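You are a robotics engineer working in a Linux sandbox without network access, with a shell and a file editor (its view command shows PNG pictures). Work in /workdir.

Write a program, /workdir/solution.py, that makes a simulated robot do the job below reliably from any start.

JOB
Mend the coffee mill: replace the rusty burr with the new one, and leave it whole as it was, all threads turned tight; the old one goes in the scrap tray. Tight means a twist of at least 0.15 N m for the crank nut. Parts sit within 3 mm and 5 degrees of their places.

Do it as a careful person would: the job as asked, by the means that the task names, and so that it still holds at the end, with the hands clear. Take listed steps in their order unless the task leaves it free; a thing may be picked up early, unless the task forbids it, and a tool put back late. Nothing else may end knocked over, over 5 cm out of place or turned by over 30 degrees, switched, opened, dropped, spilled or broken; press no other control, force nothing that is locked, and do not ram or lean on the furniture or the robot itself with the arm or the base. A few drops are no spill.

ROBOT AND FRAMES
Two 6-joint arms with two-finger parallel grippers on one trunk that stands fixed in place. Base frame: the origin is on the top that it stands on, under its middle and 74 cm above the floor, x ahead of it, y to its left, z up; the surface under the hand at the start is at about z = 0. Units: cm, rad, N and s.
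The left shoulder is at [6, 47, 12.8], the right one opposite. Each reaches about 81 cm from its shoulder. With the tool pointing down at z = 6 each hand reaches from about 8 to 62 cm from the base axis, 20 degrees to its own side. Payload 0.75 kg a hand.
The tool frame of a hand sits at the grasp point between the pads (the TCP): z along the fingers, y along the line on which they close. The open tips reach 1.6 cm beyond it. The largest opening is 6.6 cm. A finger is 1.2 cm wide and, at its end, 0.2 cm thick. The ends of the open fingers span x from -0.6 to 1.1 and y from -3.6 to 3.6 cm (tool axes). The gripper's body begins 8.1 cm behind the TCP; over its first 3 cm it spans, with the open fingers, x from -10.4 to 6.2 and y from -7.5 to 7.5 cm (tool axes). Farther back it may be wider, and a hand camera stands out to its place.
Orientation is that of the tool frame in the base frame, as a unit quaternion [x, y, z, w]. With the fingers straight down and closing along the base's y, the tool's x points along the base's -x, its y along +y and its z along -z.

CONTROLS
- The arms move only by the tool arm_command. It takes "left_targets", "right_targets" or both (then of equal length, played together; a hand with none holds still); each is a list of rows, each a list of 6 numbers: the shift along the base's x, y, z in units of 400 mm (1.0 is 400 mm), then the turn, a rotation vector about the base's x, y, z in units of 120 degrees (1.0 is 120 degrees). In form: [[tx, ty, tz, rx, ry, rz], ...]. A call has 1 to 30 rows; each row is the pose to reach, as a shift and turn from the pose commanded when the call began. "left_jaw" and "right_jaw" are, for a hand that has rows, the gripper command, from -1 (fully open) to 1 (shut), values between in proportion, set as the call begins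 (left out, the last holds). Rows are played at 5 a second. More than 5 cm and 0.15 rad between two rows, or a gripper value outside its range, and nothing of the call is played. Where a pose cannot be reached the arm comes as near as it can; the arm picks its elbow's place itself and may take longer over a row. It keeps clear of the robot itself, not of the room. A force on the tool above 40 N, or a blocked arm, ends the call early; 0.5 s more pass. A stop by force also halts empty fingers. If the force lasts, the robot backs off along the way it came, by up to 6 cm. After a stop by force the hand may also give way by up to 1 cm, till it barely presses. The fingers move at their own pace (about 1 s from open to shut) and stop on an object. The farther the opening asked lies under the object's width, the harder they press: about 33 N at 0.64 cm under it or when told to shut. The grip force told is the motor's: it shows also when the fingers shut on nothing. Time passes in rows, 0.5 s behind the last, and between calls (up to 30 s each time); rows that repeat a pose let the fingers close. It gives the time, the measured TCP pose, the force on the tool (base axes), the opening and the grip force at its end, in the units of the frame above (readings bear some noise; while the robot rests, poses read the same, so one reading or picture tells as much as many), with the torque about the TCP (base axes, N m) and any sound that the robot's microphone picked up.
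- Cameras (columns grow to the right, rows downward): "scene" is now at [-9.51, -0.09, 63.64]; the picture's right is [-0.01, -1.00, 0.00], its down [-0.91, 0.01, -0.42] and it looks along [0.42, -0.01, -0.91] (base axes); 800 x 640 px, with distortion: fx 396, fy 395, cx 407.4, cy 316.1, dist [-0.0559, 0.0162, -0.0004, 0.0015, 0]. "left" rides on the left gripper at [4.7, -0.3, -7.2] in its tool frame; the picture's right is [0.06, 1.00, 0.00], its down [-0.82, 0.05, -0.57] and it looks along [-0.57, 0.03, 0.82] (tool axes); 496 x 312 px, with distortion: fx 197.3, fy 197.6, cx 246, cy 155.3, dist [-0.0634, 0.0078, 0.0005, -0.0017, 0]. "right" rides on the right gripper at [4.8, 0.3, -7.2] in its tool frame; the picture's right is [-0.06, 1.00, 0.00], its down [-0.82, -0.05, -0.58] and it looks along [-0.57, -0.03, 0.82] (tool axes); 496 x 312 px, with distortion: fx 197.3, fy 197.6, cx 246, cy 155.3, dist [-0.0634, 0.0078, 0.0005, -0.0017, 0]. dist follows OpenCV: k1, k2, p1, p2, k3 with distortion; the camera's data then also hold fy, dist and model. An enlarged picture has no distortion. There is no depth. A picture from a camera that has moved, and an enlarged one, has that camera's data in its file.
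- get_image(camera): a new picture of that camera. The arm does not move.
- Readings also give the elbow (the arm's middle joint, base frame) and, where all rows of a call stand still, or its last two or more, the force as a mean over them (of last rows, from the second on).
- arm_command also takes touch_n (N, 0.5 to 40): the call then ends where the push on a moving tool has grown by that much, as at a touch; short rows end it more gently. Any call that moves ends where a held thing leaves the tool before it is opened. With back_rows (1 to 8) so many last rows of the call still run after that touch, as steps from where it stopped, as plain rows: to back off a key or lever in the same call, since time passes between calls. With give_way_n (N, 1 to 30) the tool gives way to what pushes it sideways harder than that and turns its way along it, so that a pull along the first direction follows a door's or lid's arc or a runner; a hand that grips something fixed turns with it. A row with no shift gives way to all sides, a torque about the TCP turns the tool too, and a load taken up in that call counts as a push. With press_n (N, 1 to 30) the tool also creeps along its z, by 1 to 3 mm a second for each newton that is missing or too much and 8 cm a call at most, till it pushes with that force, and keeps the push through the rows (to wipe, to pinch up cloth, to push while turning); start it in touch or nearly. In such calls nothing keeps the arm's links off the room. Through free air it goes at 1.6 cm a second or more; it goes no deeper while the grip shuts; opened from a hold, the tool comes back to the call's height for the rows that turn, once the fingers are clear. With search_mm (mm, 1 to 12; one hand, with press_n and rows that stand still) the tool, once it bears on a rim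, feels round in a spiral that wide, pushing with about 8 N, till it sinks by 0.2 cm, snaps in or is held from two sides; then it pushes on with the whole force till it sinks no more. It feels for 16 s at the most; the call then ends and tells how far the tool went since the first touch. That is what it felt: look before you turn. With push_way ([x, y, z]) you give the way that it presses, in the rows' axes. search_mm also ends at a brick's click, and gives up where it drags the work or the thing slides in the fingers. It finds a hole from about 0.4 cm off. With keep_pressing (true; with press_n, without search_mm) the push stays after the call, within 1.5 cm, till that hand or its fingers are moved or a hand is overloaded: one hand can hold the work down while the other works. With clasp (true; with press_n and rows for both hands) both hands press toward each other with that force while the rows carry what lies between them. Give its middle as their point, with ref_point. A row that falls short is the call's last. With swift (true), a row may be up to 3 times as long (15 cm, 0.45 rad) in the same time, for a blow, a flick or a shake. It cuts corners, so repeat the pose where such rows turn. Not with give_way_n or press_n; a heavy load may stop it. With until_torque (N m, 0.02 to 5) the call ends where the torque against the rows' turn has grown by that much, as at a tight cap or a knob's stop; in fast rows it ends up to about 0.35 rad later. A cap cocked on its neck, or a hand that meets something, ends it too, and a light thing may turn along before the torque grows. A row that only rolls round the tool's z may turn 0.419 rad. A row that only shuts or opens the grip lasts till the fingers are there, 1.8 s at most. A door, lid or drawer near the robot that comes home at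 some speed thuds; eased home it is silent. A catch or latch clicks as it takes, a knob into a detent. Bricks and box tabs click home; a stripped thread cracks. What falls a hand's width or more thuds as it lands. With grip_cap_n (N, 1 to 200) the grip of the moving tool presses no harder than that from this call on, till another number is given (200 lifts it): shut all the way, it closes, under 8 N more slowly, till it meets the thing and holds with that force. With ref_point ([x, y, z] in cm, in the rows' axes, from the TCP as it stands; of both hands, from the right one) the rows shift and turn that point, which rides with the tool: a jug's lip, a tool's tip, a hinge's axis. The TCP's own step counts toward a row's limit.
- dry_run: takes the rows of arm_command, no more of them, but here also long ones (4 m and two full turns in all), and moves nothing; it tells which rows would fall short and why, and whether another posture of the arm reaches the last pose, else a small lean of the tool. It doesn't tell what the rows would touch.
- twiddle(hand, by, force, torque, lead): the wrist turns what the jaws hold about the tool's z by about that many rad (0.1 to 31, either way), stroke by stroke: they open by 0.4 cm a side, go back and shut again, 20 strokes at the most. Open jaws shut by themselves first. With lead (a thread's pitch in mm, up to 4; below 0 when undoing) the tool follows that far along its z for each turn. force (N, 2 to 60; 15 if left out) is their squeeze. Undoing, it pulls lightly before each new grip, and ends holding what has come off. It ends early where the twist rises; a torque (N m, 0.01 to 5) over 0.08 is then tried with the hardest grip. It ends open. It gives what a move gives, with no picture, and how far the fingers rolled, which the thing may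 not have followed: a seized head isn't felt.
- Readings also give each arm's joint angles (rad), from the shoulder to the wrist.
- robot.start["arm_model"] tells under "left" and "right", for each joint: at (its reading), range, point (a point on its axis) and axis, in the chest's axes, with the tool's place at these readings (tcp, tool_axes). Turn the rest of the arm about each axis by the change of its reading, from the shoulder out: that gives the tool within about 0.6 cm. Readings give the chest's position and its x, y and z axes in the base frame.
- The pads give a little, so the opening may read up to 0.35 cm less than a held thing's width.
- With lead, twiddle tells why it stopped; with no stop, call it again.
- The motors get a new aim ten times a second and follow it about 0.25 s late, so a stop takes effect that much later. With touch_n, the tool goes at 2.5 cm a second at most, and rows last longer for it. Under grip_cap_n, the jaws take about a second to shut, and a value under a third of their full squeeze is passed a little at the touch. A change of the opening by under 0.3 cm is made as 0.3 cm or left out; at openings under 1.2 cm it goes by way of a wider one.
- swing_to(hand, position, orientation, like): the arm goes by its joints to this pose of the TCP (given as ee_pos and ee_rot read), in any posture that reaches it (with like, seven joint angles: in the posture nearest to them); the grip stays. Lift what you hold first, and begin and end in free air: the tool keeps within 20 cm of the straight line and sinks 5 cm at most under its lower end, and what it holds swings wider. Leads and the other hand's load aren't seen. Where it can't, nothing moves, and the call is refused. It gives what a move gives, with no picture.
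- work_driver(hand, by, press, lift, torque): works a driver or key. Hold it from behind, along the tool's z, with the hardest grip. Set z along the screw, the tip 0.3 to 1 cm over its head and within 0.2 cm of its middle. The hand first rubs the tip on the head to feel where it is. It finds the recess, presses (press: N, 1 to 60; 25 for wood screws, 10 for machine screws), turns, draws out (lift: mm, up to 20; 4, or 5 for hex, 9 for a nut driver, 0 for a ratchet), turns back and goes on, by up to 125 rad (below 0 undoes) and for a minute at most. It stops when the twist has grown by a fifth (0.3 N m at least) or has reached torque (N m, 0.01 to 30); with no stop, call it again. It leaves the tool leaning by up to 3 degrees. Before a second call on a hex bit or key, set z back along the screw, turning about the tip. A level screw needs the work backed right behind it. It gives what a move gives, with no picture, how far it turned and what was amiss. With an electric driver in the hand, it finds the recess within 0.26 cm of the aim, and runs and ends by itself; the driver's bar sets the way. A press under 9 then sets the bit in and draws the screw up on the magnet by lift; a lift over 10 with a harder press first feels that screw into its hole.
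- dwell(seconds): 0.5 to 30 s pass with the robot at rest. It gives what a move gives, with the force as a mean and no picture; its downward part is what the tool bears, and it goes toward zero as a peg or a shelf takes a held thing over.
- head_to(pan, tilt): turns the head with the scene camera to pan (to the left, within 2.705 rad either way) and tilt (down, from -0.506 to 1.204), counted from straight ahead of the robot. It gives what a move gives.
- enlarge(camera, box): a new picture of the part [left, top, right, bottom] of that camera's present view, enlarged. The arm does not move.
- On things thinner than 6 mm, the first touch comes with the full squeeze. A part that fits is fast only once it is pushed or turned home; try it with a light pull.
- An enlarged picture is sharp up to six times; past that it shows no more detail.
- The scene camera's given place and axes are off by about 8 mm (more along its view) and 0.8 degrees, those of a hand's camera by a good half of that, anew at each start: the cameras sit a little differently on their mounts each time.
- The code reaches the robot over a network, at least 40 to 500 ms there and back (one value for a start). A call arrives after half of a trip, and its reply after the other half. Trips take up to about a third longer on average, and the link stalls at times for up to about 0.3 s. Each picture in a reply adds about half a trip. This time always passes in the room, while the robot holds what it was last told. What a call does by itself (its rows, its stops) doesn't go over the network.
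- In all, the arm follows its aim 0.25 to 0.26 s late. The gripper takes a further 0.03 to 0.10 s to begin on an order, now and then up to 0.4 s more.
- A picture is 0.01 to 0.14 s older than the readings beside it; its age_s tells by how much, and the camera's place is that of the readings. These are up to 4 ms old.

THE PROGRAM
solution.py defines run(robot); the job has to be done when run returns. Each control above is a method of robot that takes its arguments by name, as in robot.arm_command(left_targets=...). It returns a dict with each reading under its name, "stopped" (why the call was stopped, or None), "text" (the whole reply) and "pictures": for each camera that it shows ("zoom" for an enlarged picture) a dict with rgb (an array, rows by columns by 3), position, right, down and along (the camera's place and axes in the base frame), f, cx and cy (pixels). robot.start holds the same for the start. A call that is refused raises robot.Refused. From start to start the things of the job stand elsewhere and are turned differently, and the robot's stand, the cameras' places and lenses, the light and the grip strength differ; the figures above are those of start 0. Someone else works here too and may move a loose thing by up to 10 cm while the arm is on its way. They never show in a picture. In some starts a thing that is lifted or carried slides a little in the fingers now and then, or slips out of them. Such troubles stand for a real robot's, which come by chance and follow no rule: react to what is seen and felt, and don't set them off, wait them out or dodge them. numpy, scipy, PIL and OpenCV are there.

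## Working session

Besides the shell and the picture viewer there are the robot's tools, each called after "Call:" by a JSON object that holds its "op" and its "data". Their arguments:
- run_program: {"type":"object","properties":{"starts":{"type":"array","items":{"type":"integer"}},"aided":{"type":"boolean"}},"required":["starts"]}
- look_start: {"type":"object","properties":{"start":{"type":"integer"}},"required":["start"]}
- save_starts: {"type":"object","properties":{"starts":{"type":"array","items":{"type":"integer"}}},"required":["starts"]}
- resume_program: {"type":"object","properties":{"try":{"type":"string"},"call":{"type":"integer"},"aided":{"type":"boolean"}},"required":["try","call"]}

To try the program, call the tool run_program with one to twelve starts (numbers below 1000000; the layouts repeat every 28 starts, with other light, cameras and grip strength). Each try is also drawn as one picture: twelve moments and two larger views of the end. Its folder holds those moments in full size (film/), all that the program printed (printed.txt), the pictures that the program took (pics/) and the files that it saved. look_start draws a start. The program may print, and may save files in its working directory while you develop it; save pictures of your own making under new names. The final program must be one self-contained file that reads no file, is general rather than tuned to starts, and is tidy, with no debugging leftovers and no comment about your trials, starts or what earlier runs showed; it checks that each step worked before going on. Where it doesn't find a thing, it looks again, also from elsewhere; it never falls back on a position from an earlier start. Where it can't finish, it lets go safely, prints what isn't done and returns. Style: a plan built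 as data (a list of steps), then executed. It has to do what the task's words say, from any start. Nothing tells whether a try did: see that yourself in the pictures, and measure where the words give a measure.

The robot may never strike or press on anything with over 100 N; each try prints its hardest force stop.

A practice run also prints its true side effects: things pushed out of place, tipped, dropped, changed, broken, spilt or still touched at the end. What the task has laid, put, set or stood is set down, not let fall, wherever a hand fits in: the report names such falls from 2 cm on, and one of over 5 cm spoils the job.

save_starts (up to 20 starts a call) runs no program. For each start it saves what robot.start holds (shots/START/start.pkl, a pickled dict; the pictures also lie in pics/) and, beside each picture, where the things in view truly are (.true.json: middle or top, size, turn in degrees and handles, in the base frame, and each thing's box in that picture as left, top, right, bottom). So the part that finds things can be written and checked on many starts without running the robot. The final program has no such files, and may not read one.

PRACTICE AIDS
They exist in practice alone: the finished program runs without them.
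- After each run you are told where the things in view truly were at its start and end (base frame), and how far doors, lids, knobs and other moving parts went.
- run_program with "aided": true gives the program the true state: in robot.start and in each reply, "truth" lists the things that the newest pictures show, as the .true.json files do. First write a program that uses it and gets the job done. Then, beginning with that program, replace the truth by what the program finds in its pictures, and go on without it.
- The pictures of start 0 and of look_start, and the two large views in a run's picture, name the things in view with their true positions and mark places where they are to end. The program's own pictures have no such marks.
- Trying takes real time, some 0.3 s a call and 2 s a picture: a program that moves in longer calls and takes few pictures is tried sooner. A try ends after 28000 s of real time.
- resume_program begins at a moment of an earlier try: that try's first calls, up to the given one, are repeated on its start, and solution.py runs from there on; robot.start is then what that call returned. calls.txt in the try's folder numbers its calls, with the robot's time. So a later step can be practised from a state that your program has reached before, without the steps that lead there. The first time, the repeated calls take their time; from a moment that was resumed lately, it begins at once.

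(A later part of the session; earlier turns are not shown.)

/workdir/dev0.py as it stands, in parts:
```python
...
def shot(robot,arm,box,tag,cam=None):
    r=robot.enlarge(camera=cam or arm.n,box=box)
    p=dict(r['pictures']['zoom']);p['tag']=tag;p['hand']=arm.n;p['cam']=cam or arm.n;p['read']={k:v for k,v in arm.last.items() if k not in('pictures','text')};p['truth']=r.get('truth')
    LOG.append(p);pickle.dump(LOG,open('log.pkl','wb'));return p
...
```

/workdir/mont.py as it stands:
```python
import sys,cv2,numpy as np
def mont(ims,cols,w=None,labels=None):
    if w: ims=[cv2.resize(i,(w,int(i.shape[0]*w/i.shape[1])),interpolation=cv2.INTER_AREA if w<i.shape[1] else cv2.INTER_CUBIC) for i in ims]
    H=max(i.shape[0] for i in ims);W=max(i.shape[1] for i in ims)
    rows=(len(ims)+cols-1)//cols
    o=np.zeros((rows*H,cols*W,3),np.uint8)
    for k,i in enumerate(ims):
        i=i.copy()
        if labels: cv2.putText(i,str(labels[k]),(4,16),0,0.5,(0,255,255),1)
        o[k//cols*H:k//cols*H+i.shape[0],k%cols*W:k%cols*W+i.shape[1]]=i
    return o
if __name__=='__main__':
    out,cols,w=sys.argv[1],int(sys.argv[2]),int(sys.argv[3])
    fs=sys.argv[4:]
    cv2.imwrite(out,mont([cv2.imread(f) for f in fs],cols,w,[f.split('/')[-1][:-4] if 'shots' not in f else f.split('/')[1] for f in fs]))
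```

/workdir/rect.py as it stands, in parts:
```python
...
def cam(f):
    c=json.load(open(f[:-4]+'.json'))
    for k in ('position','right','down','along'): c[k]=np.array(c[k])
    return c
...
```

View /workdir/v/a.png

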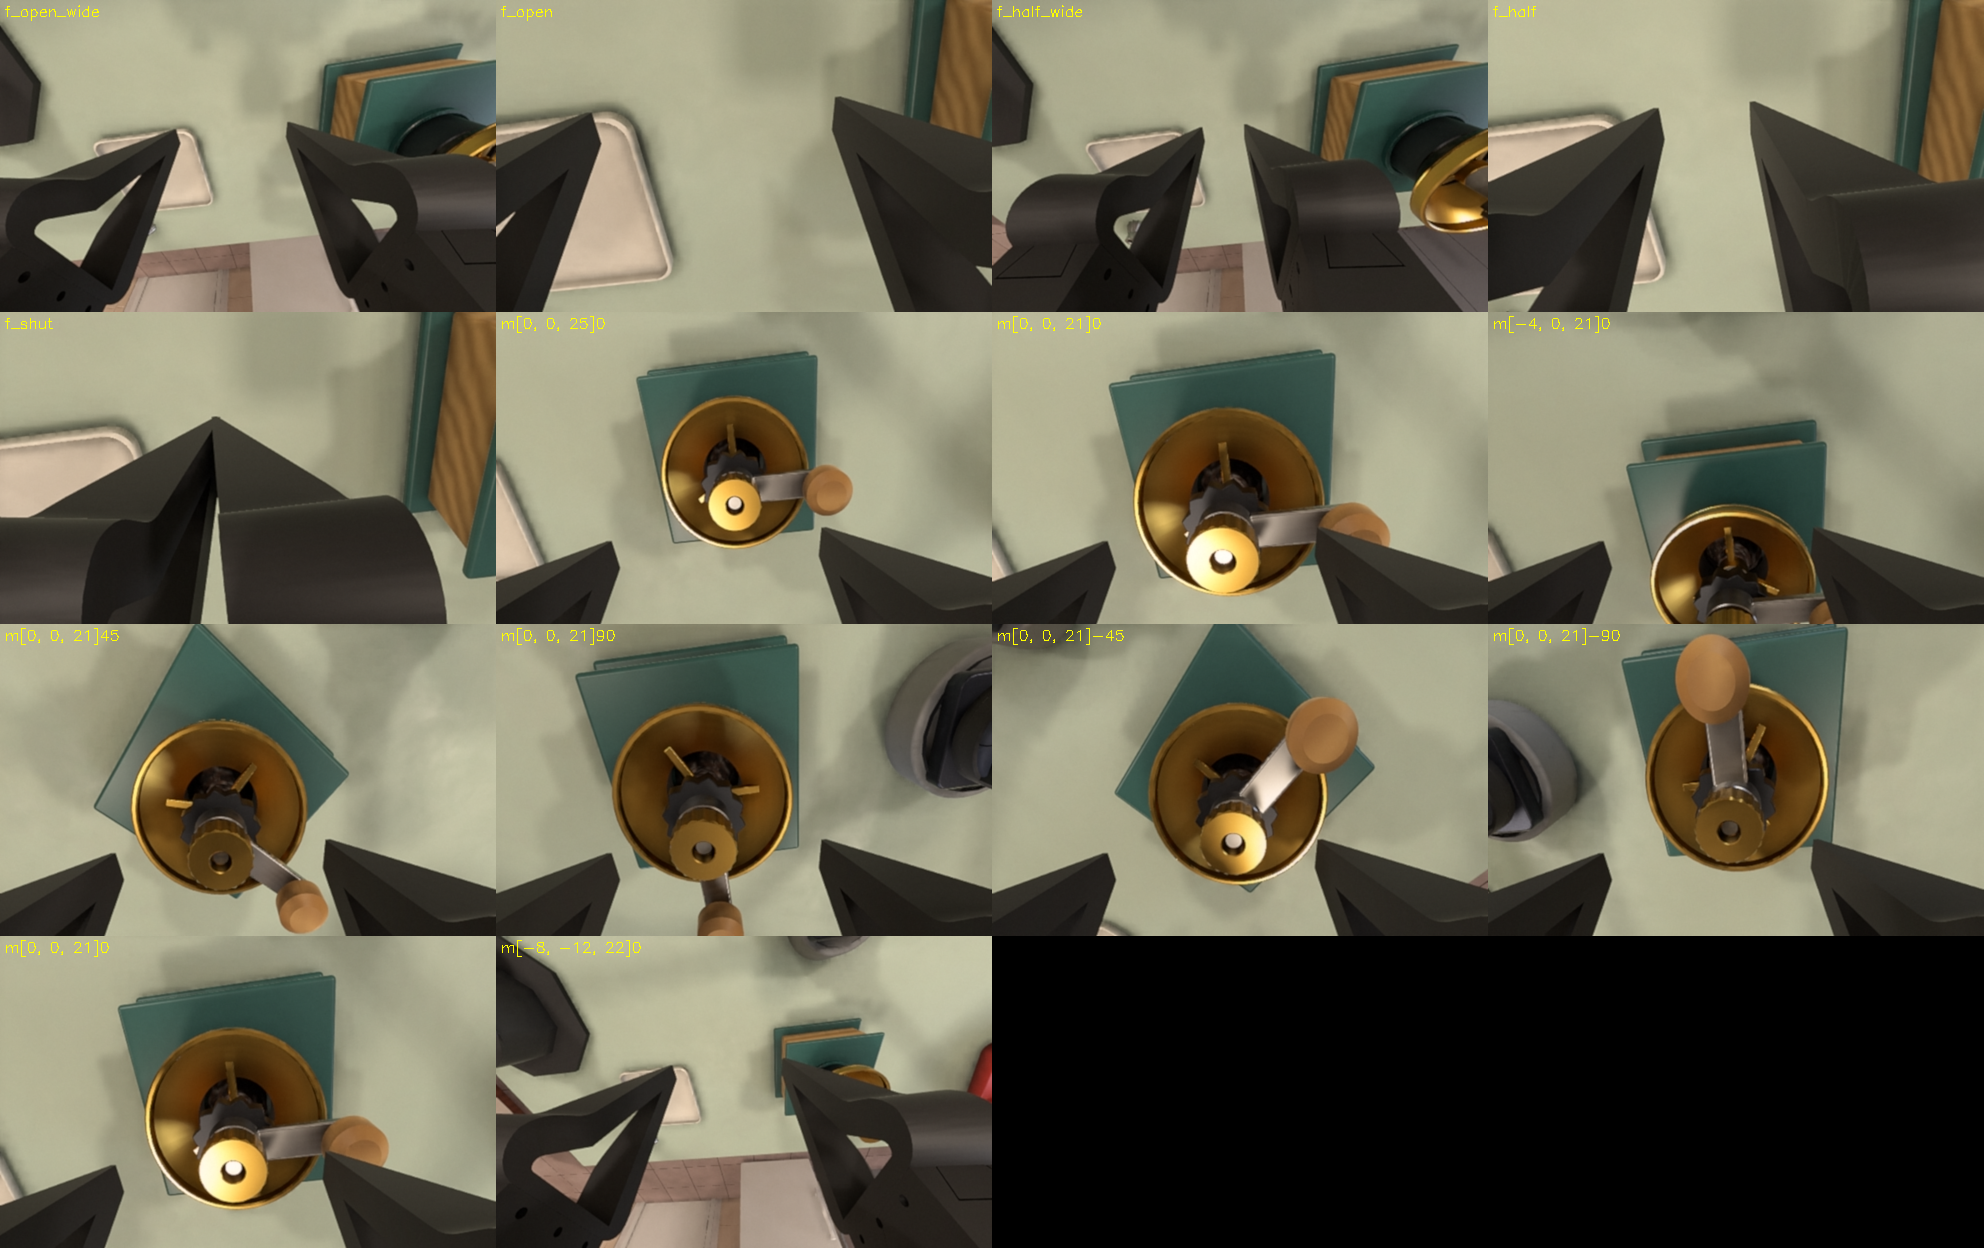

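```bash
cd /workdir; cat > core.py <<'E'
import cv2
import numpy as np
from scipy.ndimage import gaussian_filter1d
from scipy.spatial.transform import Rotation

# ---------------------------------------------------------------- geometry


def rigid(shift=(0, 0, 0), turn=(0, 0, 0)):
    """A 4x4 pose from a shift and a rotation vector."""
    pose = np.eye(4)
    pose[:3, :3] = cv2.Rodrigues(np.array(turn, float))[0]
    pose[:3, 3] = shift
    return pose


def inv(pose):
    return np.linalg.inv(pose)


def carry(pose, points):
    return np.asarray(points, float) @ pose[:3, :3].T + pose[:3, 3]


def turn_of(pose):
    return Rotation.from_matrix(pose[:3, :3]).as_rotvec()


def unit(v):
    return v / (np.linalg.norm(v, axis=-1, keepdims=True) + 1e-12)


def wrap(angle, period=2 * np.pi):
    return (angle + period / 2) % period - period / 2


def ramp(x, low, high):
    """0 at low, 1 at high, straight between."""
    return np.clip((x - low) / (high - low), 0, 1)


# ---------------------------------------------------------------- pictures


class Shot:
    """A picture without distortion, and the camera pose that came with it."""

    def __init__(self, pic):
        rgb = np.ascontiguousarray(pic["rgb"])
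        self.f, self.centre = pic["f"], np.array([pic["cx"], pic["cy"]])
        if "dist" in pic:
            lens = np.array([[self.f, 0, pic["cx"]], [0, pic["fy"], pic["cy"]], [0, 0, 1]])
            ideal = lens.copy()
            ideal[1, 1] = self.f
            rgb = cv2.undistort(rgb, lens, np.array(pic["dist"], float), None, ideal)
        self.rgb = rgb.astype(np.float32)
        self.size = np.array(rgb.shape[1::-1])
        self.pose = np.eye(4)
        axes = np.column_stack([pic["right"], pic["down"], pic["along"]])
        self.pose[:3, :3] = Rotation.from_matrix(axes).as_matrix()
        self.pose[:3, 3] = pic["position"]
        self.top = self._top_colour()
        self.rgb /= self.top

    def _top_colour(self):
        """The colour of the lit work top: the commonest pale green, used as white."""
        px = cv2.blur(self.rgb, (3, 3))[::4, ::4].reshape(-1, 3) + 1
        green = np.log(px[:, 1] ** 2 / (px[:, 0] * px[:, 2]))
        warm = np.log(px[:, 0] / px[:, 2])
        px = px[(green > 0.1) & (green < 0.45) & (np.abs(warm) < 0.35) & (px[:, 1] > 60)]
        if len(px) < 30:
            return np.float32([150, 165, 142])
        return np.median(px[px[:, 1] >= np.median(px[:, 1])], axis=0)

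    def project(self, points):
        """Pixels of points given in the camera's frame."""
        return points[..., :2] / np.maximum(points[..., 2:], 0.1) * self.f + self.centre

    def ray(self, uv):
        uv = (np.asarray(uv, float) - self.centre) / self.f
        return np.concatenate([uv, np.ones(uv.shape[:-1] + (1,))], axis=-1)

    def within(self, uv, margin=2):
        return np.all((uv >= margin) & (uv <= self.size - 1 - margin), axis=-1)

    def colours(self, uv):
        uv = np.asarray(uv, np.float32)
        flat = uv.reshape(len(uv), -1, 2)
        found = cv2.remap(self.rgb, flat, None, cv2.INTER_LINEAR, borderMode=cv2.BORDER_REPLICATE)
        return found.reshape(uv.shape[:-1] + (3,))


def light(c):
    return c.mean(axis=-1)


def warmth(c):
    """Above 0 for brass, wood and rust, below 0 for the mill's teal."""
    return np.log((c[..., 0] + 0.04) / (c[..., 2] + 0.04))


def greenness(c):
    """About 0 for the work top, below 0 for grey things."""
    return np.log((c[..., 1] + 0.04) ** 2 / ((c[..., 0] + 0.04) * (c[..., 2] + 0.04)))


def is_top(c):
    return ramp(light(c), 0.3, 0.45) * ramp(np.abs(warmth(c)), 0.25, 0.15)


def is_teal(c):
    return ramp(warmth(c), -0.1, -0.25) * ramp(light(c), 0.85, 0.7)


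def is_brass(c):
    return ramp(warmth(c), 0.2, 0.45)


def is_dark(c):
    return ramp(light(c), 0.55, 0.4)


# Each kind of edge weighs a step from the colour inside it to the colour outside.
EDGE_KINDS = {
    "any": lambda a, b: 1.0,
    "dark": lambda a, b: is_dark(a) * ramp(light(b) - light(a), 0.03, 0.12),
    "teal": lambda a, b: is_top(b) * ramp(light(b) - light(a), 0.03, 0.12) * ramp(warmth(a) - warmth(b), 0.0, -0.15),
    "brass": lambda a, b: ramp(warmth(a), 0.05, 0.3) * ramp(warmth(b), 0.25, 0.1),
    "up": lambda a, b: ramp(light(b) - light(a), 0.0, 0.04),
    "down": lambda a, b: ramp(light(a) - light(b), 0.0, 0.04),
}


class Curve:
    """Samples of an edge in the camera's frame; its inside lies to the right of its run."""

    def __init__(self, kind, points, runs, seen=True, weight=1.0, swell=0.0):
        self.kind, self.points, self.runs, self.weight, self.swell = kind, points, runs, weight, swell
        self.seen = np.broadcast_to(seen, len(points))

    def pixels(self, shot):
        uv = shot.project(self.points)
        run = unit(shot.project(self.points + 0.01 * self.runs) - uv)
        normal = np.column_stack([run[:, 1], -run[:, 0]])
        return uv + normal * (self.swell * shot.f / self.points[:, 2:]), normal


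def line(kind, pose, a, b, count, **options):
    a, b = carry(pose, [a, b])
    share = (np.arange(count)[:, None] + 0.5) / count
    return Curve(kind, a + share * (b - a), np.tile(unit(b - a), (count, 1)), **options)


def edge_scores(shot, curve, reach):
    """For each sample, how much like the curve's edge each step along its normal looks."""
    uv, normal = curve.pixels(shot)
    steps = np.arange(-reach - 3, reach + 3.01, 0.5)
    along = uv[:, None] + steps[:, None] * normal[:, None]
    side = np.column_stack([-normal[:, 1], normal[:, 0]])[:, None]
    strip = sum(shot.colours(along + k * side) for k in (-1, 0, 1)) / 3
    slope = np.linalg.norm(gaussian_filter1d(strip, 1.4, axis=1, order=1), axis=-1) * 2
    strip = gaussian_filter1d(strip, 1.0, axis=1)
    fits = EDGE_KINDS[curve.kind](strip[:, :-10], strip[:, 10:]) * shot.within(along[:, 5:-5])
    return uv, normal, steps[5:-5], slope[:, 5:-5], fits * curve.seen[:, None]


def find_edges(shot, curve, reach):
    """The best edge near each sample: its pixel, its normal and a weight from 0 to 1."""
    uv, normal, steps, slope, fits = edge_scores(shot, curve, reach)
    peak = np.zeros(slope.shape, bool)
    peak[:, 1:-1] = (slope[:, 1:-1] > slope[:, :-2]) & (slope[:, 1:-1] >= slope[:, 2:])
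    worth = peak * fits * ramp(slope, 0.012, 0.05)
    best = np.argmax(worth * np.sqrt(slope) * np.exp(-0.7 * (steps / reach) ** 2), axis=1)
    best, row = np.clip(best, 1, len(steps) - 2), np.arange(len(uv))
    a, b, c = slope[row, best - 1], slope[row, best], slope[row, best + 1]
    offset = steps[best] + 0.25 * np.clip((a - c) / (a - 2 * b + c - 1e-9), -1, 1)
    return uv + offset[:, None] * normal, normal, worth[row, best]


class Fit:
    """Fits model(x) -> [(shot, curve), ...] to the edges in the pictures, x about 0 +- spread."""

    def __init__(self, model, spread, start=None, reaches=(8, 5, 3, 2, 2), noise=0.7):
        spread = np.array(spread, float)
        x = np.zeros(len(spread)) if start is None else np.array(start, float)
        for reach in reaches:
            pairs = model(x)
            found = [find_edges(shot, curve, reach) for shot, curve in pairs]
            target, normal, worth = (np.concatenate(part) for part in zip(*found))
            trust = np.concatenate([np.full(len(c.points), c.weight) for _, c in pairs])

            def misses(y):
                uv = np.concatenate([c.pixels(s)[0] for s, c in model(y)])
                return np.sum((uv - target) * normal, axis=1)

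            miss = misses(x)
            slopes = np.column_stack([(misses(x + 1e-4 * e) - miss) / 1e-4 for e in np.eye(len(x))])
            step = np.zeros(len(x))
            for scale in np.geomspace(reach, max(0.5, reach / 5), 8):
                w = worth * trust / (1 + ((miss + slopes @ step) / scale) ** 2) ** 2 / noise ** 2
                info = slopes.T @ (w[:, None] * slopes) + np.diag(spread ** -2)
                step = np.linalg.solve(info, -slopes.T @ (w * miss) - x / spread ** 2)
            x = x + step
        self.x, self.error = x, np.sqrt(np.diag(np.linalg.inv(info)))
        self.pairs, self.miss, self.worth, self.target = model(x), misses(x), worth, target
        self.hits = worth * np.exp(-0.5 * (self.miss / 0.8) ** 2)
        seen = np.concatenate([c.seen & s.within(c.pixels(s)[0]) for s, c in self.pairs])
        self.support = float(np.sum(self.hits * trust))
        self.share = self.support / max(np.sum(seen * trust), 1e-9)
E
cat > dbg.py <<'E'
import cv2,numpy as np,pickle
from mont import mont
from scipy.spatial.transform import Rotation
np.set_printoptions(precision=2,suppress=True,linewidth=170)
def draw(shot,fit=None,pairs=None,k=2,gain=170,crop=None):
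    im=np.clip(shot.rgb*shot.top*(gain/shot.top[1]),0,255).astype(np.uint8)[...,::-1]
    im=cv2.resize(im,None,fx=k,fy=k,interpolation=cv2.INTER_CUBIC)
    i=0
    allp=[]
    for s,c in (fit.pairs if fit else pairs or []):
        n=len(c.points)
        if s is shot:
            uv=c.pixels(s)[0]
            for j in range(n):
                if not c.seen[j] or not np.all(np.abs(uv[j])<5000): continue
                col=(255,0,255) if fit is None else ((0,255,0) if fit.hits[i+j]>0.4 else (0,0,255))
                cv2.circle(im,tuple(np.int32(((uv[j]+.5)*k-.5)*8)),8,col,-1,cv2.LINE_AA,3)
                allp.append(uv[j])
        i+=n
    if crop:
        c=np.mean(allp,axis=0) if not hasattr(crop,'__len__') else np.array(crop[:2]); r=crop if not hasattr(crop,'__len__') else crop[2]
        im=cv2.getRectSubPix(im,(int(2*r*k),int(2*r*k)),(float(round(c[0]*k)),float(round(c[1]*k))))
    return im
def tool(read,h):
    T=np.eye(4);T[:3,:3]=Rotation.from_quat(read[h+'_ee_rot']).as_matrix();T[:3,3]=read[h+'_ee_pos'];return T
def save(ims,cols,labels=None,w=None): cv2.imwrite('/workdir/v/a.png',mont(ims,cols,w,labels))
E
cat > t1.py <<'E'
from core import *; from dbg import *
from scipy.optimize import least_squares
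# finger lines: g = params
def finger(shot,cam,o,g):
    T=inv(cam);out=[]
    xa,ya,xa2,ya2,xb,yb,xb2,yb2,zt,yc=g
    for s in (1,-1):
        h=o/2
        A=np.array([xa,s*(h+ya),zt]);A2=np.array([xa2,s*(h+ya2),-1.0]);B=np.array([xb,s*(h+yb),zt]);B2=np.array([xb2,s*(h+yb2),-3.0]);C=np.array([xa,s*(h+yc),zt])
        for a,b,n in ((A,A2,25),(B2,B,30),(B+(C-B)*.15,B+(C-B)*.85,8)):
            if s<0:a,b=b,a
            out.append((shot,line('dark',T,a,b,n)))
    return out
if __name__=='__main__':
    g=np.array([.6,.2,1.3,1.6,-.6,0,-1.3,.1,1.6,0])
    ims=[]
    for s in (0,2,5):
        L=pickle.load(open(f'runs/008_start{s}/log.pkl','rb'))
        for p in L:
            if p['tag'] in('f_open','f_half') :
                sh=Shot(p);cam=inv(tool(p['read'],p['hand']))@sh.pose
                ims.append(draw(sh,pairs=finger(sh,cam,p['read'][p['hand']+'_opening'],g),k=1))
    save(ims,4)
E
python3 t1.py
```

```text
(no output)
```

View /workdir/v/a.png

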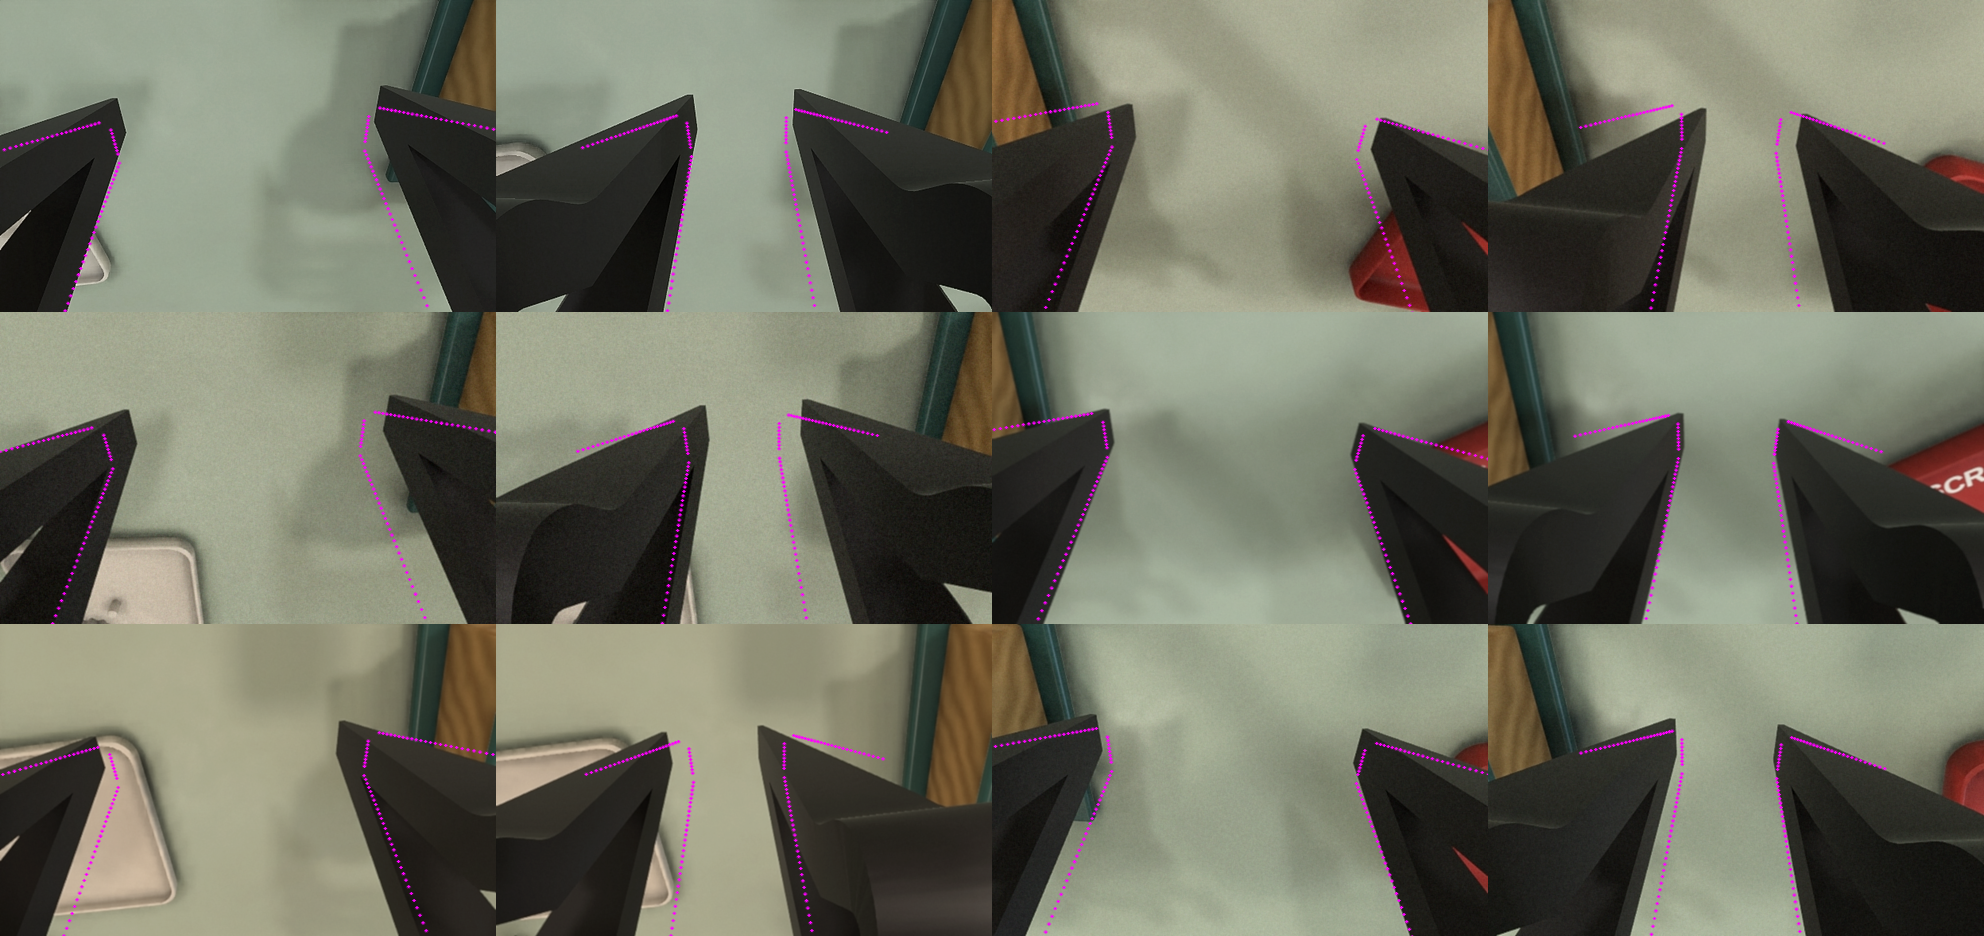

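```bash
cd /workdir; cat >> core.py <<'E'


def best_shift(shot, curves, reach, step=2):
    """The shift in pixels that lays the curves best on the picture's edges, and its score."""
    span = np.arange(-reach, reach + 0.1, step)
    shifts = np.stack(np.meshgrid(span, span), axis=-1).reshape(-1, 2)
    total = np.zeros(len(shifts))
    for curve in curves:
        uv, normal = (part[curve.seen][:, None] for part in curve.pixels(shot))
        if len(uv):
            a, b = (shot.colours(uv + shifts + k * (step + 2) * normal) for k in (-1, 1))
            worth = EDGE_KINDS[curve.kind](a, b) * ramp(np.linalg.norm(a - b, axis=-1), 0.05, 0.25)
            total += curve.weight * np.sum(worth * shot.within(uv + shifts), axis=0)
    total = cv2.GaussianBlur(total.reshape(len(span), -1), (0, 0), 1.0).ravel()
    return shifts[np.argmax(total)], float(total.max())
E
cat > t2.py <<'E'
from t1 import *
g=np.array([.6,.1,1.0,1.6,-.6,0,-1.2,.15,1.6,0])
sets=[]
for s in (0,2,5):
    L=pickle.load(open(f'runs/008_start{s}/log.pkl','rb'))
    for h in ('right','left'):
        S=[]
        for p in L:
            if p['tag'][:3] in('f_o','f_h') and p['hand']==h:
                sh=Shot(p);S.append((sh,inv(tool(p['read'],h))@sh.pose,p['read'][h+'_opening']))
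        sets.append(S)
for s in range(28):
    st=pickle.load(open(f'shots/{s}/start.pkl','rb'))
    for h in ('right','left'):
        sh=Shot(st['pictures'][h]);sets.append([(sh,inv(tool(st,h))@sh.pose,st[h+'_opening'])])
SP=[.3]*3+[.006]*3
def mdl(S,x,g):
    return [c for sh,cam,o in S for c in finger(sh,rigid(x[:3])@cam@rigid(turn=x[3:6]),o,g)]
X=[]
for S in sets:
    sh,cam,o=S[0];d,_=best_shift(sh,[c for _,c in finger(sh,cam,o,g)],24,1.5)
    X.append(np.r_[-cam[:3,:2]@d*9/sh.f,0,0,0])
X=np.array(X)
for it in range(4):
    F=[Fit(lambda x:mdl(S,x,g),SP,x0,reaches=(8,5,3,2) if it<2 else (3,2)) for S,x0 in zip(sets,X)]
    X=np.array([f.x for f in F])
    # schur
    H=np.zeros((10,10));b=np.zeros(10)
    for S,f in zip(sets,F):
        nrm=np.concatenate([c.pixels(s)[1] for s,c in f.pairs])
        def r(z): return np.sum((np.concatenate([c.pixels(s)[0] for s,c in mdl(S,z[:6],z[6:])])-f.target)*nrm,1)
        z=np.r_[f.x,g];r0=r(z);J=np.column_stack([(r(z+1e-4*e)-r0)/1e-4 for e in np.eye(16)])
        w=f.worth/(1+(r0/(2 if it<2 else .7))**2)**2/.5
        A=J.T@(w[:,None]*J);c=-J.T@(w*r0);A[:6,:6]+=np.diag(np.array(SP)**-2.);c[:6]-=f.x/np.array(SP)**2
        K=A[6:,:6]@np.linalg.inv(A[:6,:6]);H+=A[6:,6:]-K@A[:6,6:];b+=c[6:]-K@c[:6]
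    g=g+np.linalg.solve(H+np.eye(10)*10,b)
    print(g.round(3).tolist(),np.sqrt(np.diag(np.linalg.inv(H+np.eye(10)*10))),'share',np.mean([f.share for f in F]).round(2),[round(f.share,2) for f in F[:6]])
print(X[:6]*[1,1,1,57,57,57]);print(X[6:].mean(0)*[1,1,1,57,57,57],X[6:].std(0)*[1,1,1,57,57,57])
print([np.sqrt(np.average(f.miss**2,weights=f.hits)).round(2) for f in F[:12]])
save([draw(S[i][0],f,k=1) for S,f in zip(sets[:4],F) for i in (0,1,3)],3)
E
time python3 t2.py
```

```text
[0.937, 0.003, 1.488, 0.96, -0.118, -0.021, -1.465, 0.34, 1.516, -0.018] [0.04 0.02 0.04 0.03 0.04 0.   0.04 0.01 0.04 0.  ] share 0.66 [np.float64(0.51), np.float64(0.52), np.float64(0.56), np.float64(0.49), np.float64(0.59), np.float64(0.51)]
[0.974, -0.06, 1.503, 0.961, -0.055, -0.031, -1.638, 0.404, 1.506, -0.014] [0.04 0.02 0.04 0.02 0.04 0.   0.04 0.   0.04 0.  ] share 0.88 [np.float64(0.71), np.float64(0.74), np.float64(0.68), np.float64(0.7), np.float64(0.73), np.float64(0.77)]
[0.97, -0.048, 1.496, 0.986, -0.051, -0.031, -1.653, 0.408, 1.5, -0.018] [0.04 0.02 0.04 0.02 0.04 0.   0.04 0.01 0.04 0.  ] share 0.92 [np.float64(0.75), np.float64(0.75), np.float64(0.75), np.float64(0.72), np.float64(0.74), np.float64(0.8)]
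[0.966, -0.038, 1.491, 1.0, -0.052, -0.03, -1.659, 0.41, 1.499, -0.018] [0.04 0.02 0.04 0.02 0.04 0.   0.04 0.01 0.04 0.  ] share 0.92 [np.float64(0.75), np.float64(0.75), np.float64(0.76), np.float64(0.72), np.float64(0.75), np.float64(0.8)]
[[-0.17 -0.05 -0.21 -0.11 -0.92  0.01]
 [ 0.36 -0.81 -0.29  0.06  1.29 -0.18]
 [-0.01 -0.51 -0.19 -0.16 -0.42  0.06]
 [ 0.35 -0.25 -0.42  0.09  0.97 -0.34]
 [ 0.21  0.77 -0.6   0.06 -0.84  0.86]
 [-0.09  0.05  0.02  0.02  0.66 -0.03]]
[-0.01  0.02  0.03 -0.01 -0.02  0.15] [0.4  0.32 0.42 0.16 0.27 0.52]
[np.float64(0.37), np.float64(0.37), np.float64(0.3), np.float64(0.4), np.float64(0.37), np.float64(0.33), np.float64(0.22), np.float64(0.19), np.float64(0.14), np.float64(0.2), np.float64(0.18), np.float64(0.19)]
real	0m8.862s
user	0m8.659s
sys	0m0.349s
```

View /workdir/v/a.png

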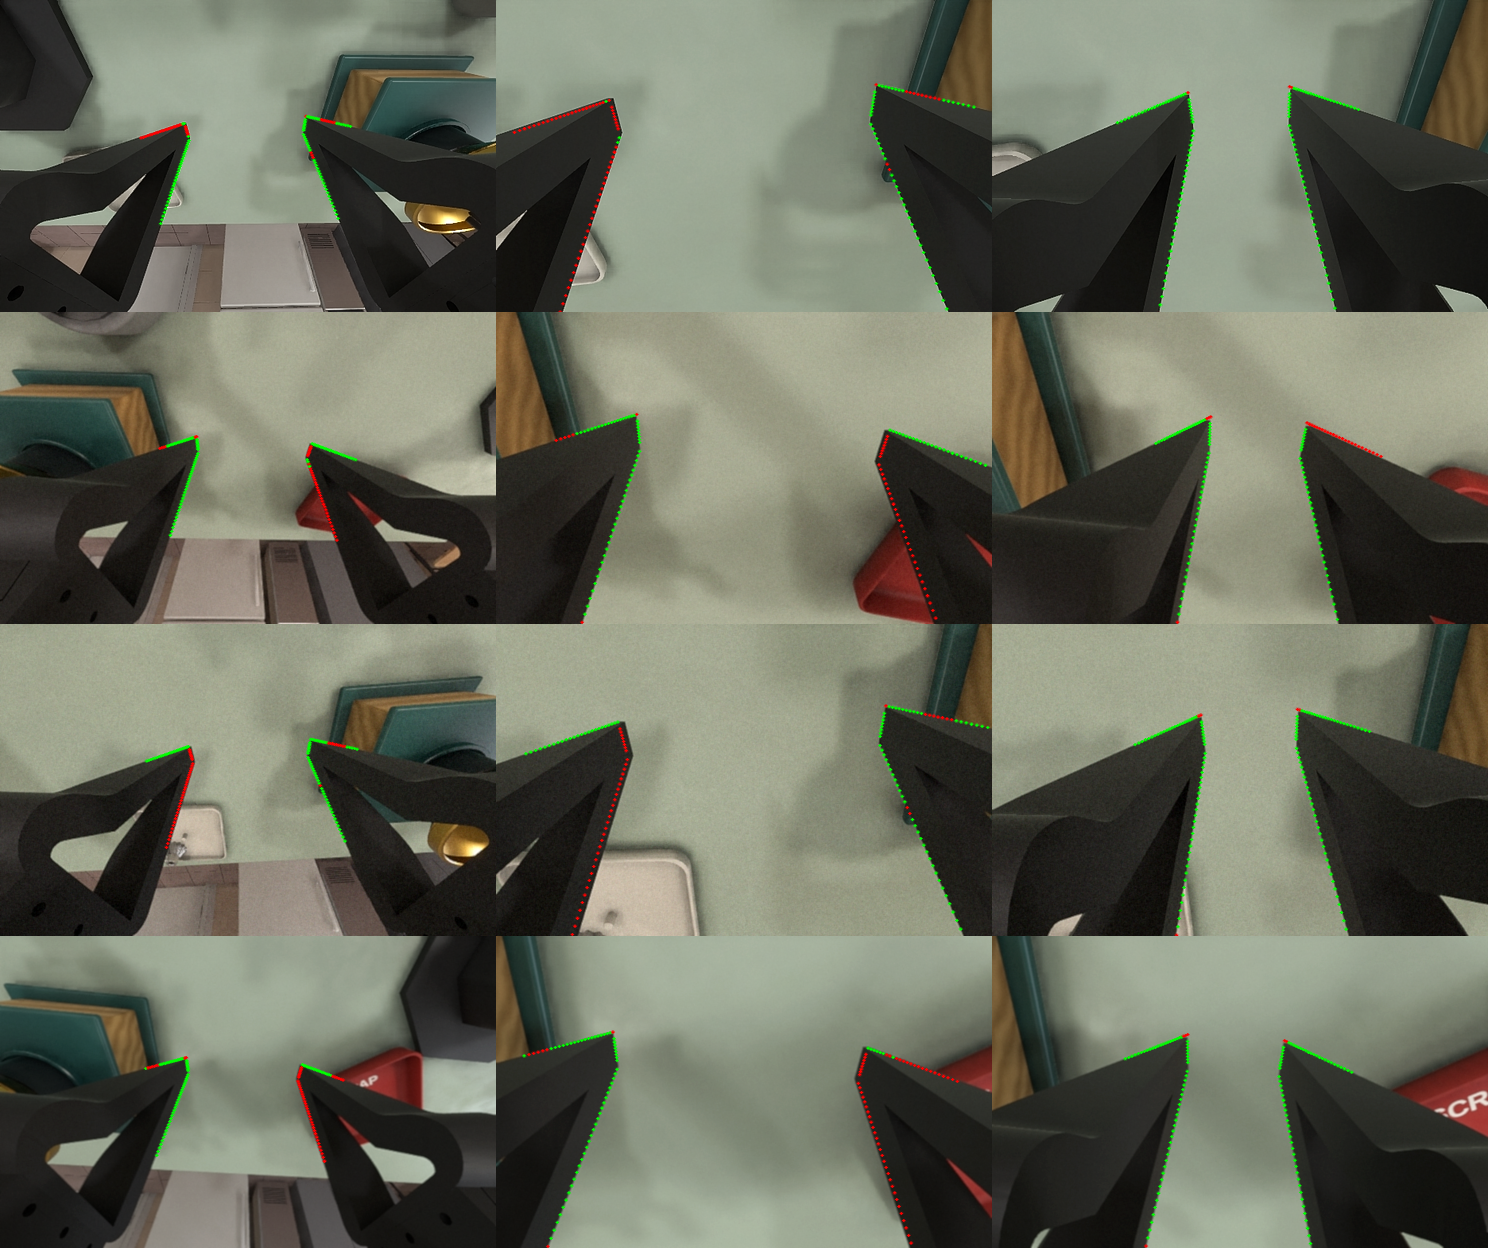

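```bash
cd /workdir; sed -i 's/zt,yc=g/zt,yc,sc,za,zb=g/; s/h=o\/2$/h=3.3+(o\/2-3.3)*sc/; s/A=np.array(\[xa,s\*(h+ya),zt\])/A=np.array([xa,s*(h+ya),zt+za])/; s/B=np.array(\[xb,s\*(h+yb),zt\])/B=np.array([xb,s*(h+yb),zt+zb])/; s/(A,A2,25)/(A+(A2-A)*.07,A2,25)/' t1.py
sed -i 's/^g=np.array.*/g=np.array([0.966, 0.05, 1.491, 1.0, -0.052, -0.03, -1.659, 0.41, 1.499, -0.018,1,0,0])/; s/(10,10)/(13,13)/; s/zeros(10)/zeros(13)/; s/eye(16)/eye(19)/; s/np.eye(10)\*10/np.diag([10]*11+[1e6,10])/g; s/range(4)/range(6)/; s/it<2/it<3/g; s/round(f.share,2)/round(float(f.share),2)/' t2.py; python3 t2.py
```

```text
[0.61, 0.302, 1.307, 1.67, -0.501, 0.298, -2.424, 0.833, 2.36, 0.329, 1.1, 0.0, -0.061] [0.07 0.06 0.05 0.11 0.08 0.05 0.13 0.07 0.14 0.05 0.02 0.   0.02] share 0.92 [0.76, 0.76, 0.77, 0.73, 0.79, 0.8]
[0.33, 0.497, 1.149, 2.199, -0.859, 0.537, -3.019, 1.139, 3.011, 0.574, 1.171, 0.0, -0.08] [0.07 0.06 0.05 0.12 0.08 0.05 0.13 0.07 0.14 0.05 0.02 0.   0.02] share 0.92 [0.79, 0.77, 0.79, 0.76, 0.79, 0.82]
[0.131, 0.645, 1.033, 2.579, -1.111, 0.703, -3.439, 1.353, 3.463, 0.744, 1.221, 0.0, -0.09] [0.07 0.06 0.05 0.12 0.09 0.05 0.13 0.07 0.14 0.05 0.02 0.   0.03] share 0.93 [0.8, 0.78, 0.81, 0.78, 0.79, 0.82]
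[0.337, 0.456, 1.131, 2.17, -0.846, 0.503, -2.976, 1.094, 2.943, 0.536, 1.16, 0.0, -0.071] [0.07 0.07 0.05 0.13 0.09 0.06 0.14 0.07 0.15 0.06 0.02 0.   0.03] share 0.92 [0.8, 0.79, 0.81, 0.79, 0.79, 0.82]
[0.519, 0.313, 1.227, 1.848, -0.615, 0.348, -2.594, 0.896, 2.523, 0.377, 1.113, 0.0, -0.06] [0.07 0.07 0.05 0.13 0.09 0.06 0.14 0.07 0.15 0.06 0.02 0.   0.03] share 0.93 [0.8, 0.79, 0.81, 0.77, 0.79, 0.82]
[0.675, 0.183, 1.316, 1.553, -0.416, 0.215, -2.267, 0.727, 2.17, 0.243, 1.073, -0.0, -0.059] [0.07 0.07 0.05 0.13 0.09 0.06 0.14 0.07 0.15 0.06 0.02 0.   0.03] share 0.93 [0.79, 0.77, 0.8, 0.76, 0.8, 0.82]
[[-0.14  0.01 -0.29 -0.27 -1.04  0.03]
 [ 0.44 -0.93 -0.37 -0.03  1.26 -0.16]
 [-0.02 -0.52 -0.27 -0.09 -0.38  0.01]
 [ 0.41 -0.37 -0.55  0.11  1.33 -0.44]
 [ 0.26  0.93 -0.71  0.07 -0.95  0.84]
 [-0.05 -0.04 -0.07 -0.07  1.02 -0.07]]
[-0.03  0.04  0.05 -0.   -0.04  0.19] [0.44 0.37 0.45 0.19 0.29 0.53]
[np.float64(0.35), np.float64(0.41), np.float64(0.26), np.float64(0.41), np.float64(0.32), np.float64(0.38), np.float64(0.19), np.float64(0.17), np.float64(0.15), np.float64(0.18), np.float64(0.16), np.float64(0.17)]
```

```bash
cd /workdir; cat > t3.py <<'E'
from t1 import *
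L=pickle.load(open(f'runs/008_start0/log.pkl','rb'))
st=pickle.load(open(f'shots/0/start.pkl','rb'))
for p in L[:9]:
    h=p['hand'];sh=Shot(p);c=inv(tool(p['read'],h))@sh.pose;c0=inv(tool(st,h))@Shot(st['pictures'][h]).pose
    print(p['tag'],c[:3,3],np.degrees(turn_of(inv(c0)@c)),p['read'][h+'_opening'])
E
python3 t3.py
sed -i "s/S.append((sh,inv(tool(p\['read'\],h))@sh.pose/st=pickle.load(open(f'shots\/{s}\/start.pkl','rb'));S.append((sh,inv(tool(st,h))@Shot(st['pictures'][h]).pose/; s/\[10\]\*11+\[1e6,10\]/[10]*10+[1e7,1e6,10]/g" t2.py; python3 t2.py
```

```text
f_open_wide [ 4.91  0.39 -7.04] [0.05 0.06 0.02] 6.6
f_open [ 4.92  0.39 -7.03] [0.05 0.06 0.01] 6.6
f_half_wide [ 4.87  0.33 -7.09] [0.04 0.06 0.  ] 2.55
f_half [ 4.87  0.33 -7.08] [ 0.05  0.05 -0.  ] 2.55
f_shut [ 4.9   0.31 -7.07] [-0.02  0.11  0.05] 0.0
m[0, 0, 25]0 [ 4.87  0.46 -7.13] [-0.03  0.05  0.06] 6.6
m[0, 0, 21]0 [ 4.91  0.32 -6.98] [ 0.    0.03 -0.  ] 6.6
m[-4, 0, 21]0 [ 4.91  0.33 -7.04] [-0.06  0.05  0.02] 6.6
m[0, 0, 21]45 [ 4.81  0.43 -7.12] [-0.09  0.12 -0.08] 6.6
[0.892, 0.181, 1.422, 1.22, -0.087, -0.003, -1.723, 0.448, 1.537, 0.004, 1.0, 0.0, -0.006] [0.04 0.02 0.04 0.02 0.04 0.   0.04 0.01 0.04 0.01 0.   0.   0.02] share 0.93 [0.84, 0.84, 0.75, 0.83, 0.8, 0.82]
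[0.883, 0.196, 1.405, 1.271, -0.091, -0.002, -1.739, 0.455, 1.543, 0.006, 1.0, 0.0, -0.008] [0.04 0.02 0.04 0.02 0.04 0.   0.04 0.01 0.04 0.01 0.   0.   0.02] share 0.94 [0.93, 0.94, 0.89, 0.92, 0.94, 0.92]
[0.883, 0.197, 1.403, 1.277, -0.092, -0.002, -1.742, 0.455, 1.544, 0.006, 1.0, 0.0, -0.008] [0.04 0.02 0.04 0.02 0.04 0.   0.04 0.01 0.04 0.01 0.   0.   0.02] share 0.94 [0.92, 0.94, 0.9, 0.92, 0.95, 0.92]
[0.882, 0.197, 1.401, 1.281, -0.093, -0.002, -1.739, 0.454, 1.545, 0.006, 1.0, 0.0, -0.011] [0.04 0.02 0.04 0.02 0.04 0.   0.04 0.01 0.04 0.01 0.   0.   0.02] share 0.94 [0.92, 0.94, 0.9, 0.92, 0.95, 0.92]
[0.882, 0.197, 1.4, 1.281, -0.093, -0.003, -1.737, 0.453, 1.545, 0.006, 1.0, 0.0, -0.012] [0.04 0.02 0.04 0.02 0.04 0.   0.04 0.01 0.04 0.01 0.   0.   0.02] share 0.94 [0.92, 0.94, 0.9, 0.92, 0.95, 0.92]
[0.882, 0.196, 1.4, 1.281, -0.093, -0.003, -1.736, 0.452, 1.545, 0.006, 1.0, 0.0, -0.012] [0.04 0.02 0.04 0.02 0.04 0.   0.04 0.01 0.04 0.01 0.   0.   0.02] share 0.94 [0.92, 0.94, 0.9, 0.92, 0.95, 0.92]
[[-0.1  -0.18 -0.29 -0.21  0.12 -0.44]
 [ 0.46 -0.74 -0.46  0.2   0.63  0.12]
 [ 0.06 -0.52 -0.43 -0.08 -0.16 -0.15]
 [ 0.42 -0.15 -0.55  0.19  0.3   0.1 ]
 [ 0.39  0.71 -0.77 -0.06 -0.19  0.43]
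 [-0.02  0.14 -0.07  0.01  0.02  0.2 ]]
[-0.02  0.04  0.05 -0.01 -0.05  0.2 ] [0.4  0.33 0.41 0.17 0.27 0.54]
[np.float64(0.2), np.float64(0.18), np.float64(0.27), np.float64(0.2), np.float64(0.2), np.float64(0.19), np.float64(0.2), np.float64(0.13), np.float64(0.12), np.float64(0.16), np.float64(0.18), np.float64(0.16)]
```

```bash
cd /workdir; cat >> t2.py <<'E'
print(X[[6,7,10,11,16,17]]*[1,1,1,57,57,57]); print(np.array([f.error for f in F[:8]])*[1,1,1,57,57,57])
E
python3 t2.py | tail -14
python3 - <<'E'
import pickle,cv2
from mont import mont
import numpy as np
ims=[]
for s,tags in ((0,['m[0, 0, 21]0','m[-4, 0, 21]0']),(2,['m[0, 0, 21]0','f_half_wide'])):
    L=pickle.load(open(f'/workdir/runs/008_start{s}/log.pkl','rb'))
    for t in tags: ims.append([p for p in L if p['tag']==t][0]['rgb'][...,::-1])
cv2.imwrite('/workdir/v/a.png',mont(ims,2,900))
E
```

```text
[[-0.11 -0.14 -0.29 -0.22 -0.09 -0.45]
 [ 0.46 -0.7  -0.45  0.11  0.41  0.1 ]
 [ 0.06 -0.52 -0.41 -0.12 -0.13 -0.18]
 [ 0.41 -0.14 -0.52  0.11  0.24  0.08]
 [ 0.38  0.69 -0.76 -0.08 -0.07  0.39]
 [-0.03  0.13 -0.05 -0.06  0.1   0.22]]
[[0.01 0.01 0.01 0.1  0.07 0.03]
 [0.01 0.02 0.01 0.11 0.08 0.03]
 [0.01 0.02 0.01 0.1  0.09 0.03]
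 [0.01 0.01 0.01 0.11 0.08 0.03]
 [0.01 0.01 0.01 0.11 0.08 0.03]
 [0.01 0.01 0.01 0.11 0.07 0.03]
 [0.03 0.04 0.03 0.21 0.2  0.07]
 [0.03 0.04 0.03 0.21 0.21 0.07]]
```

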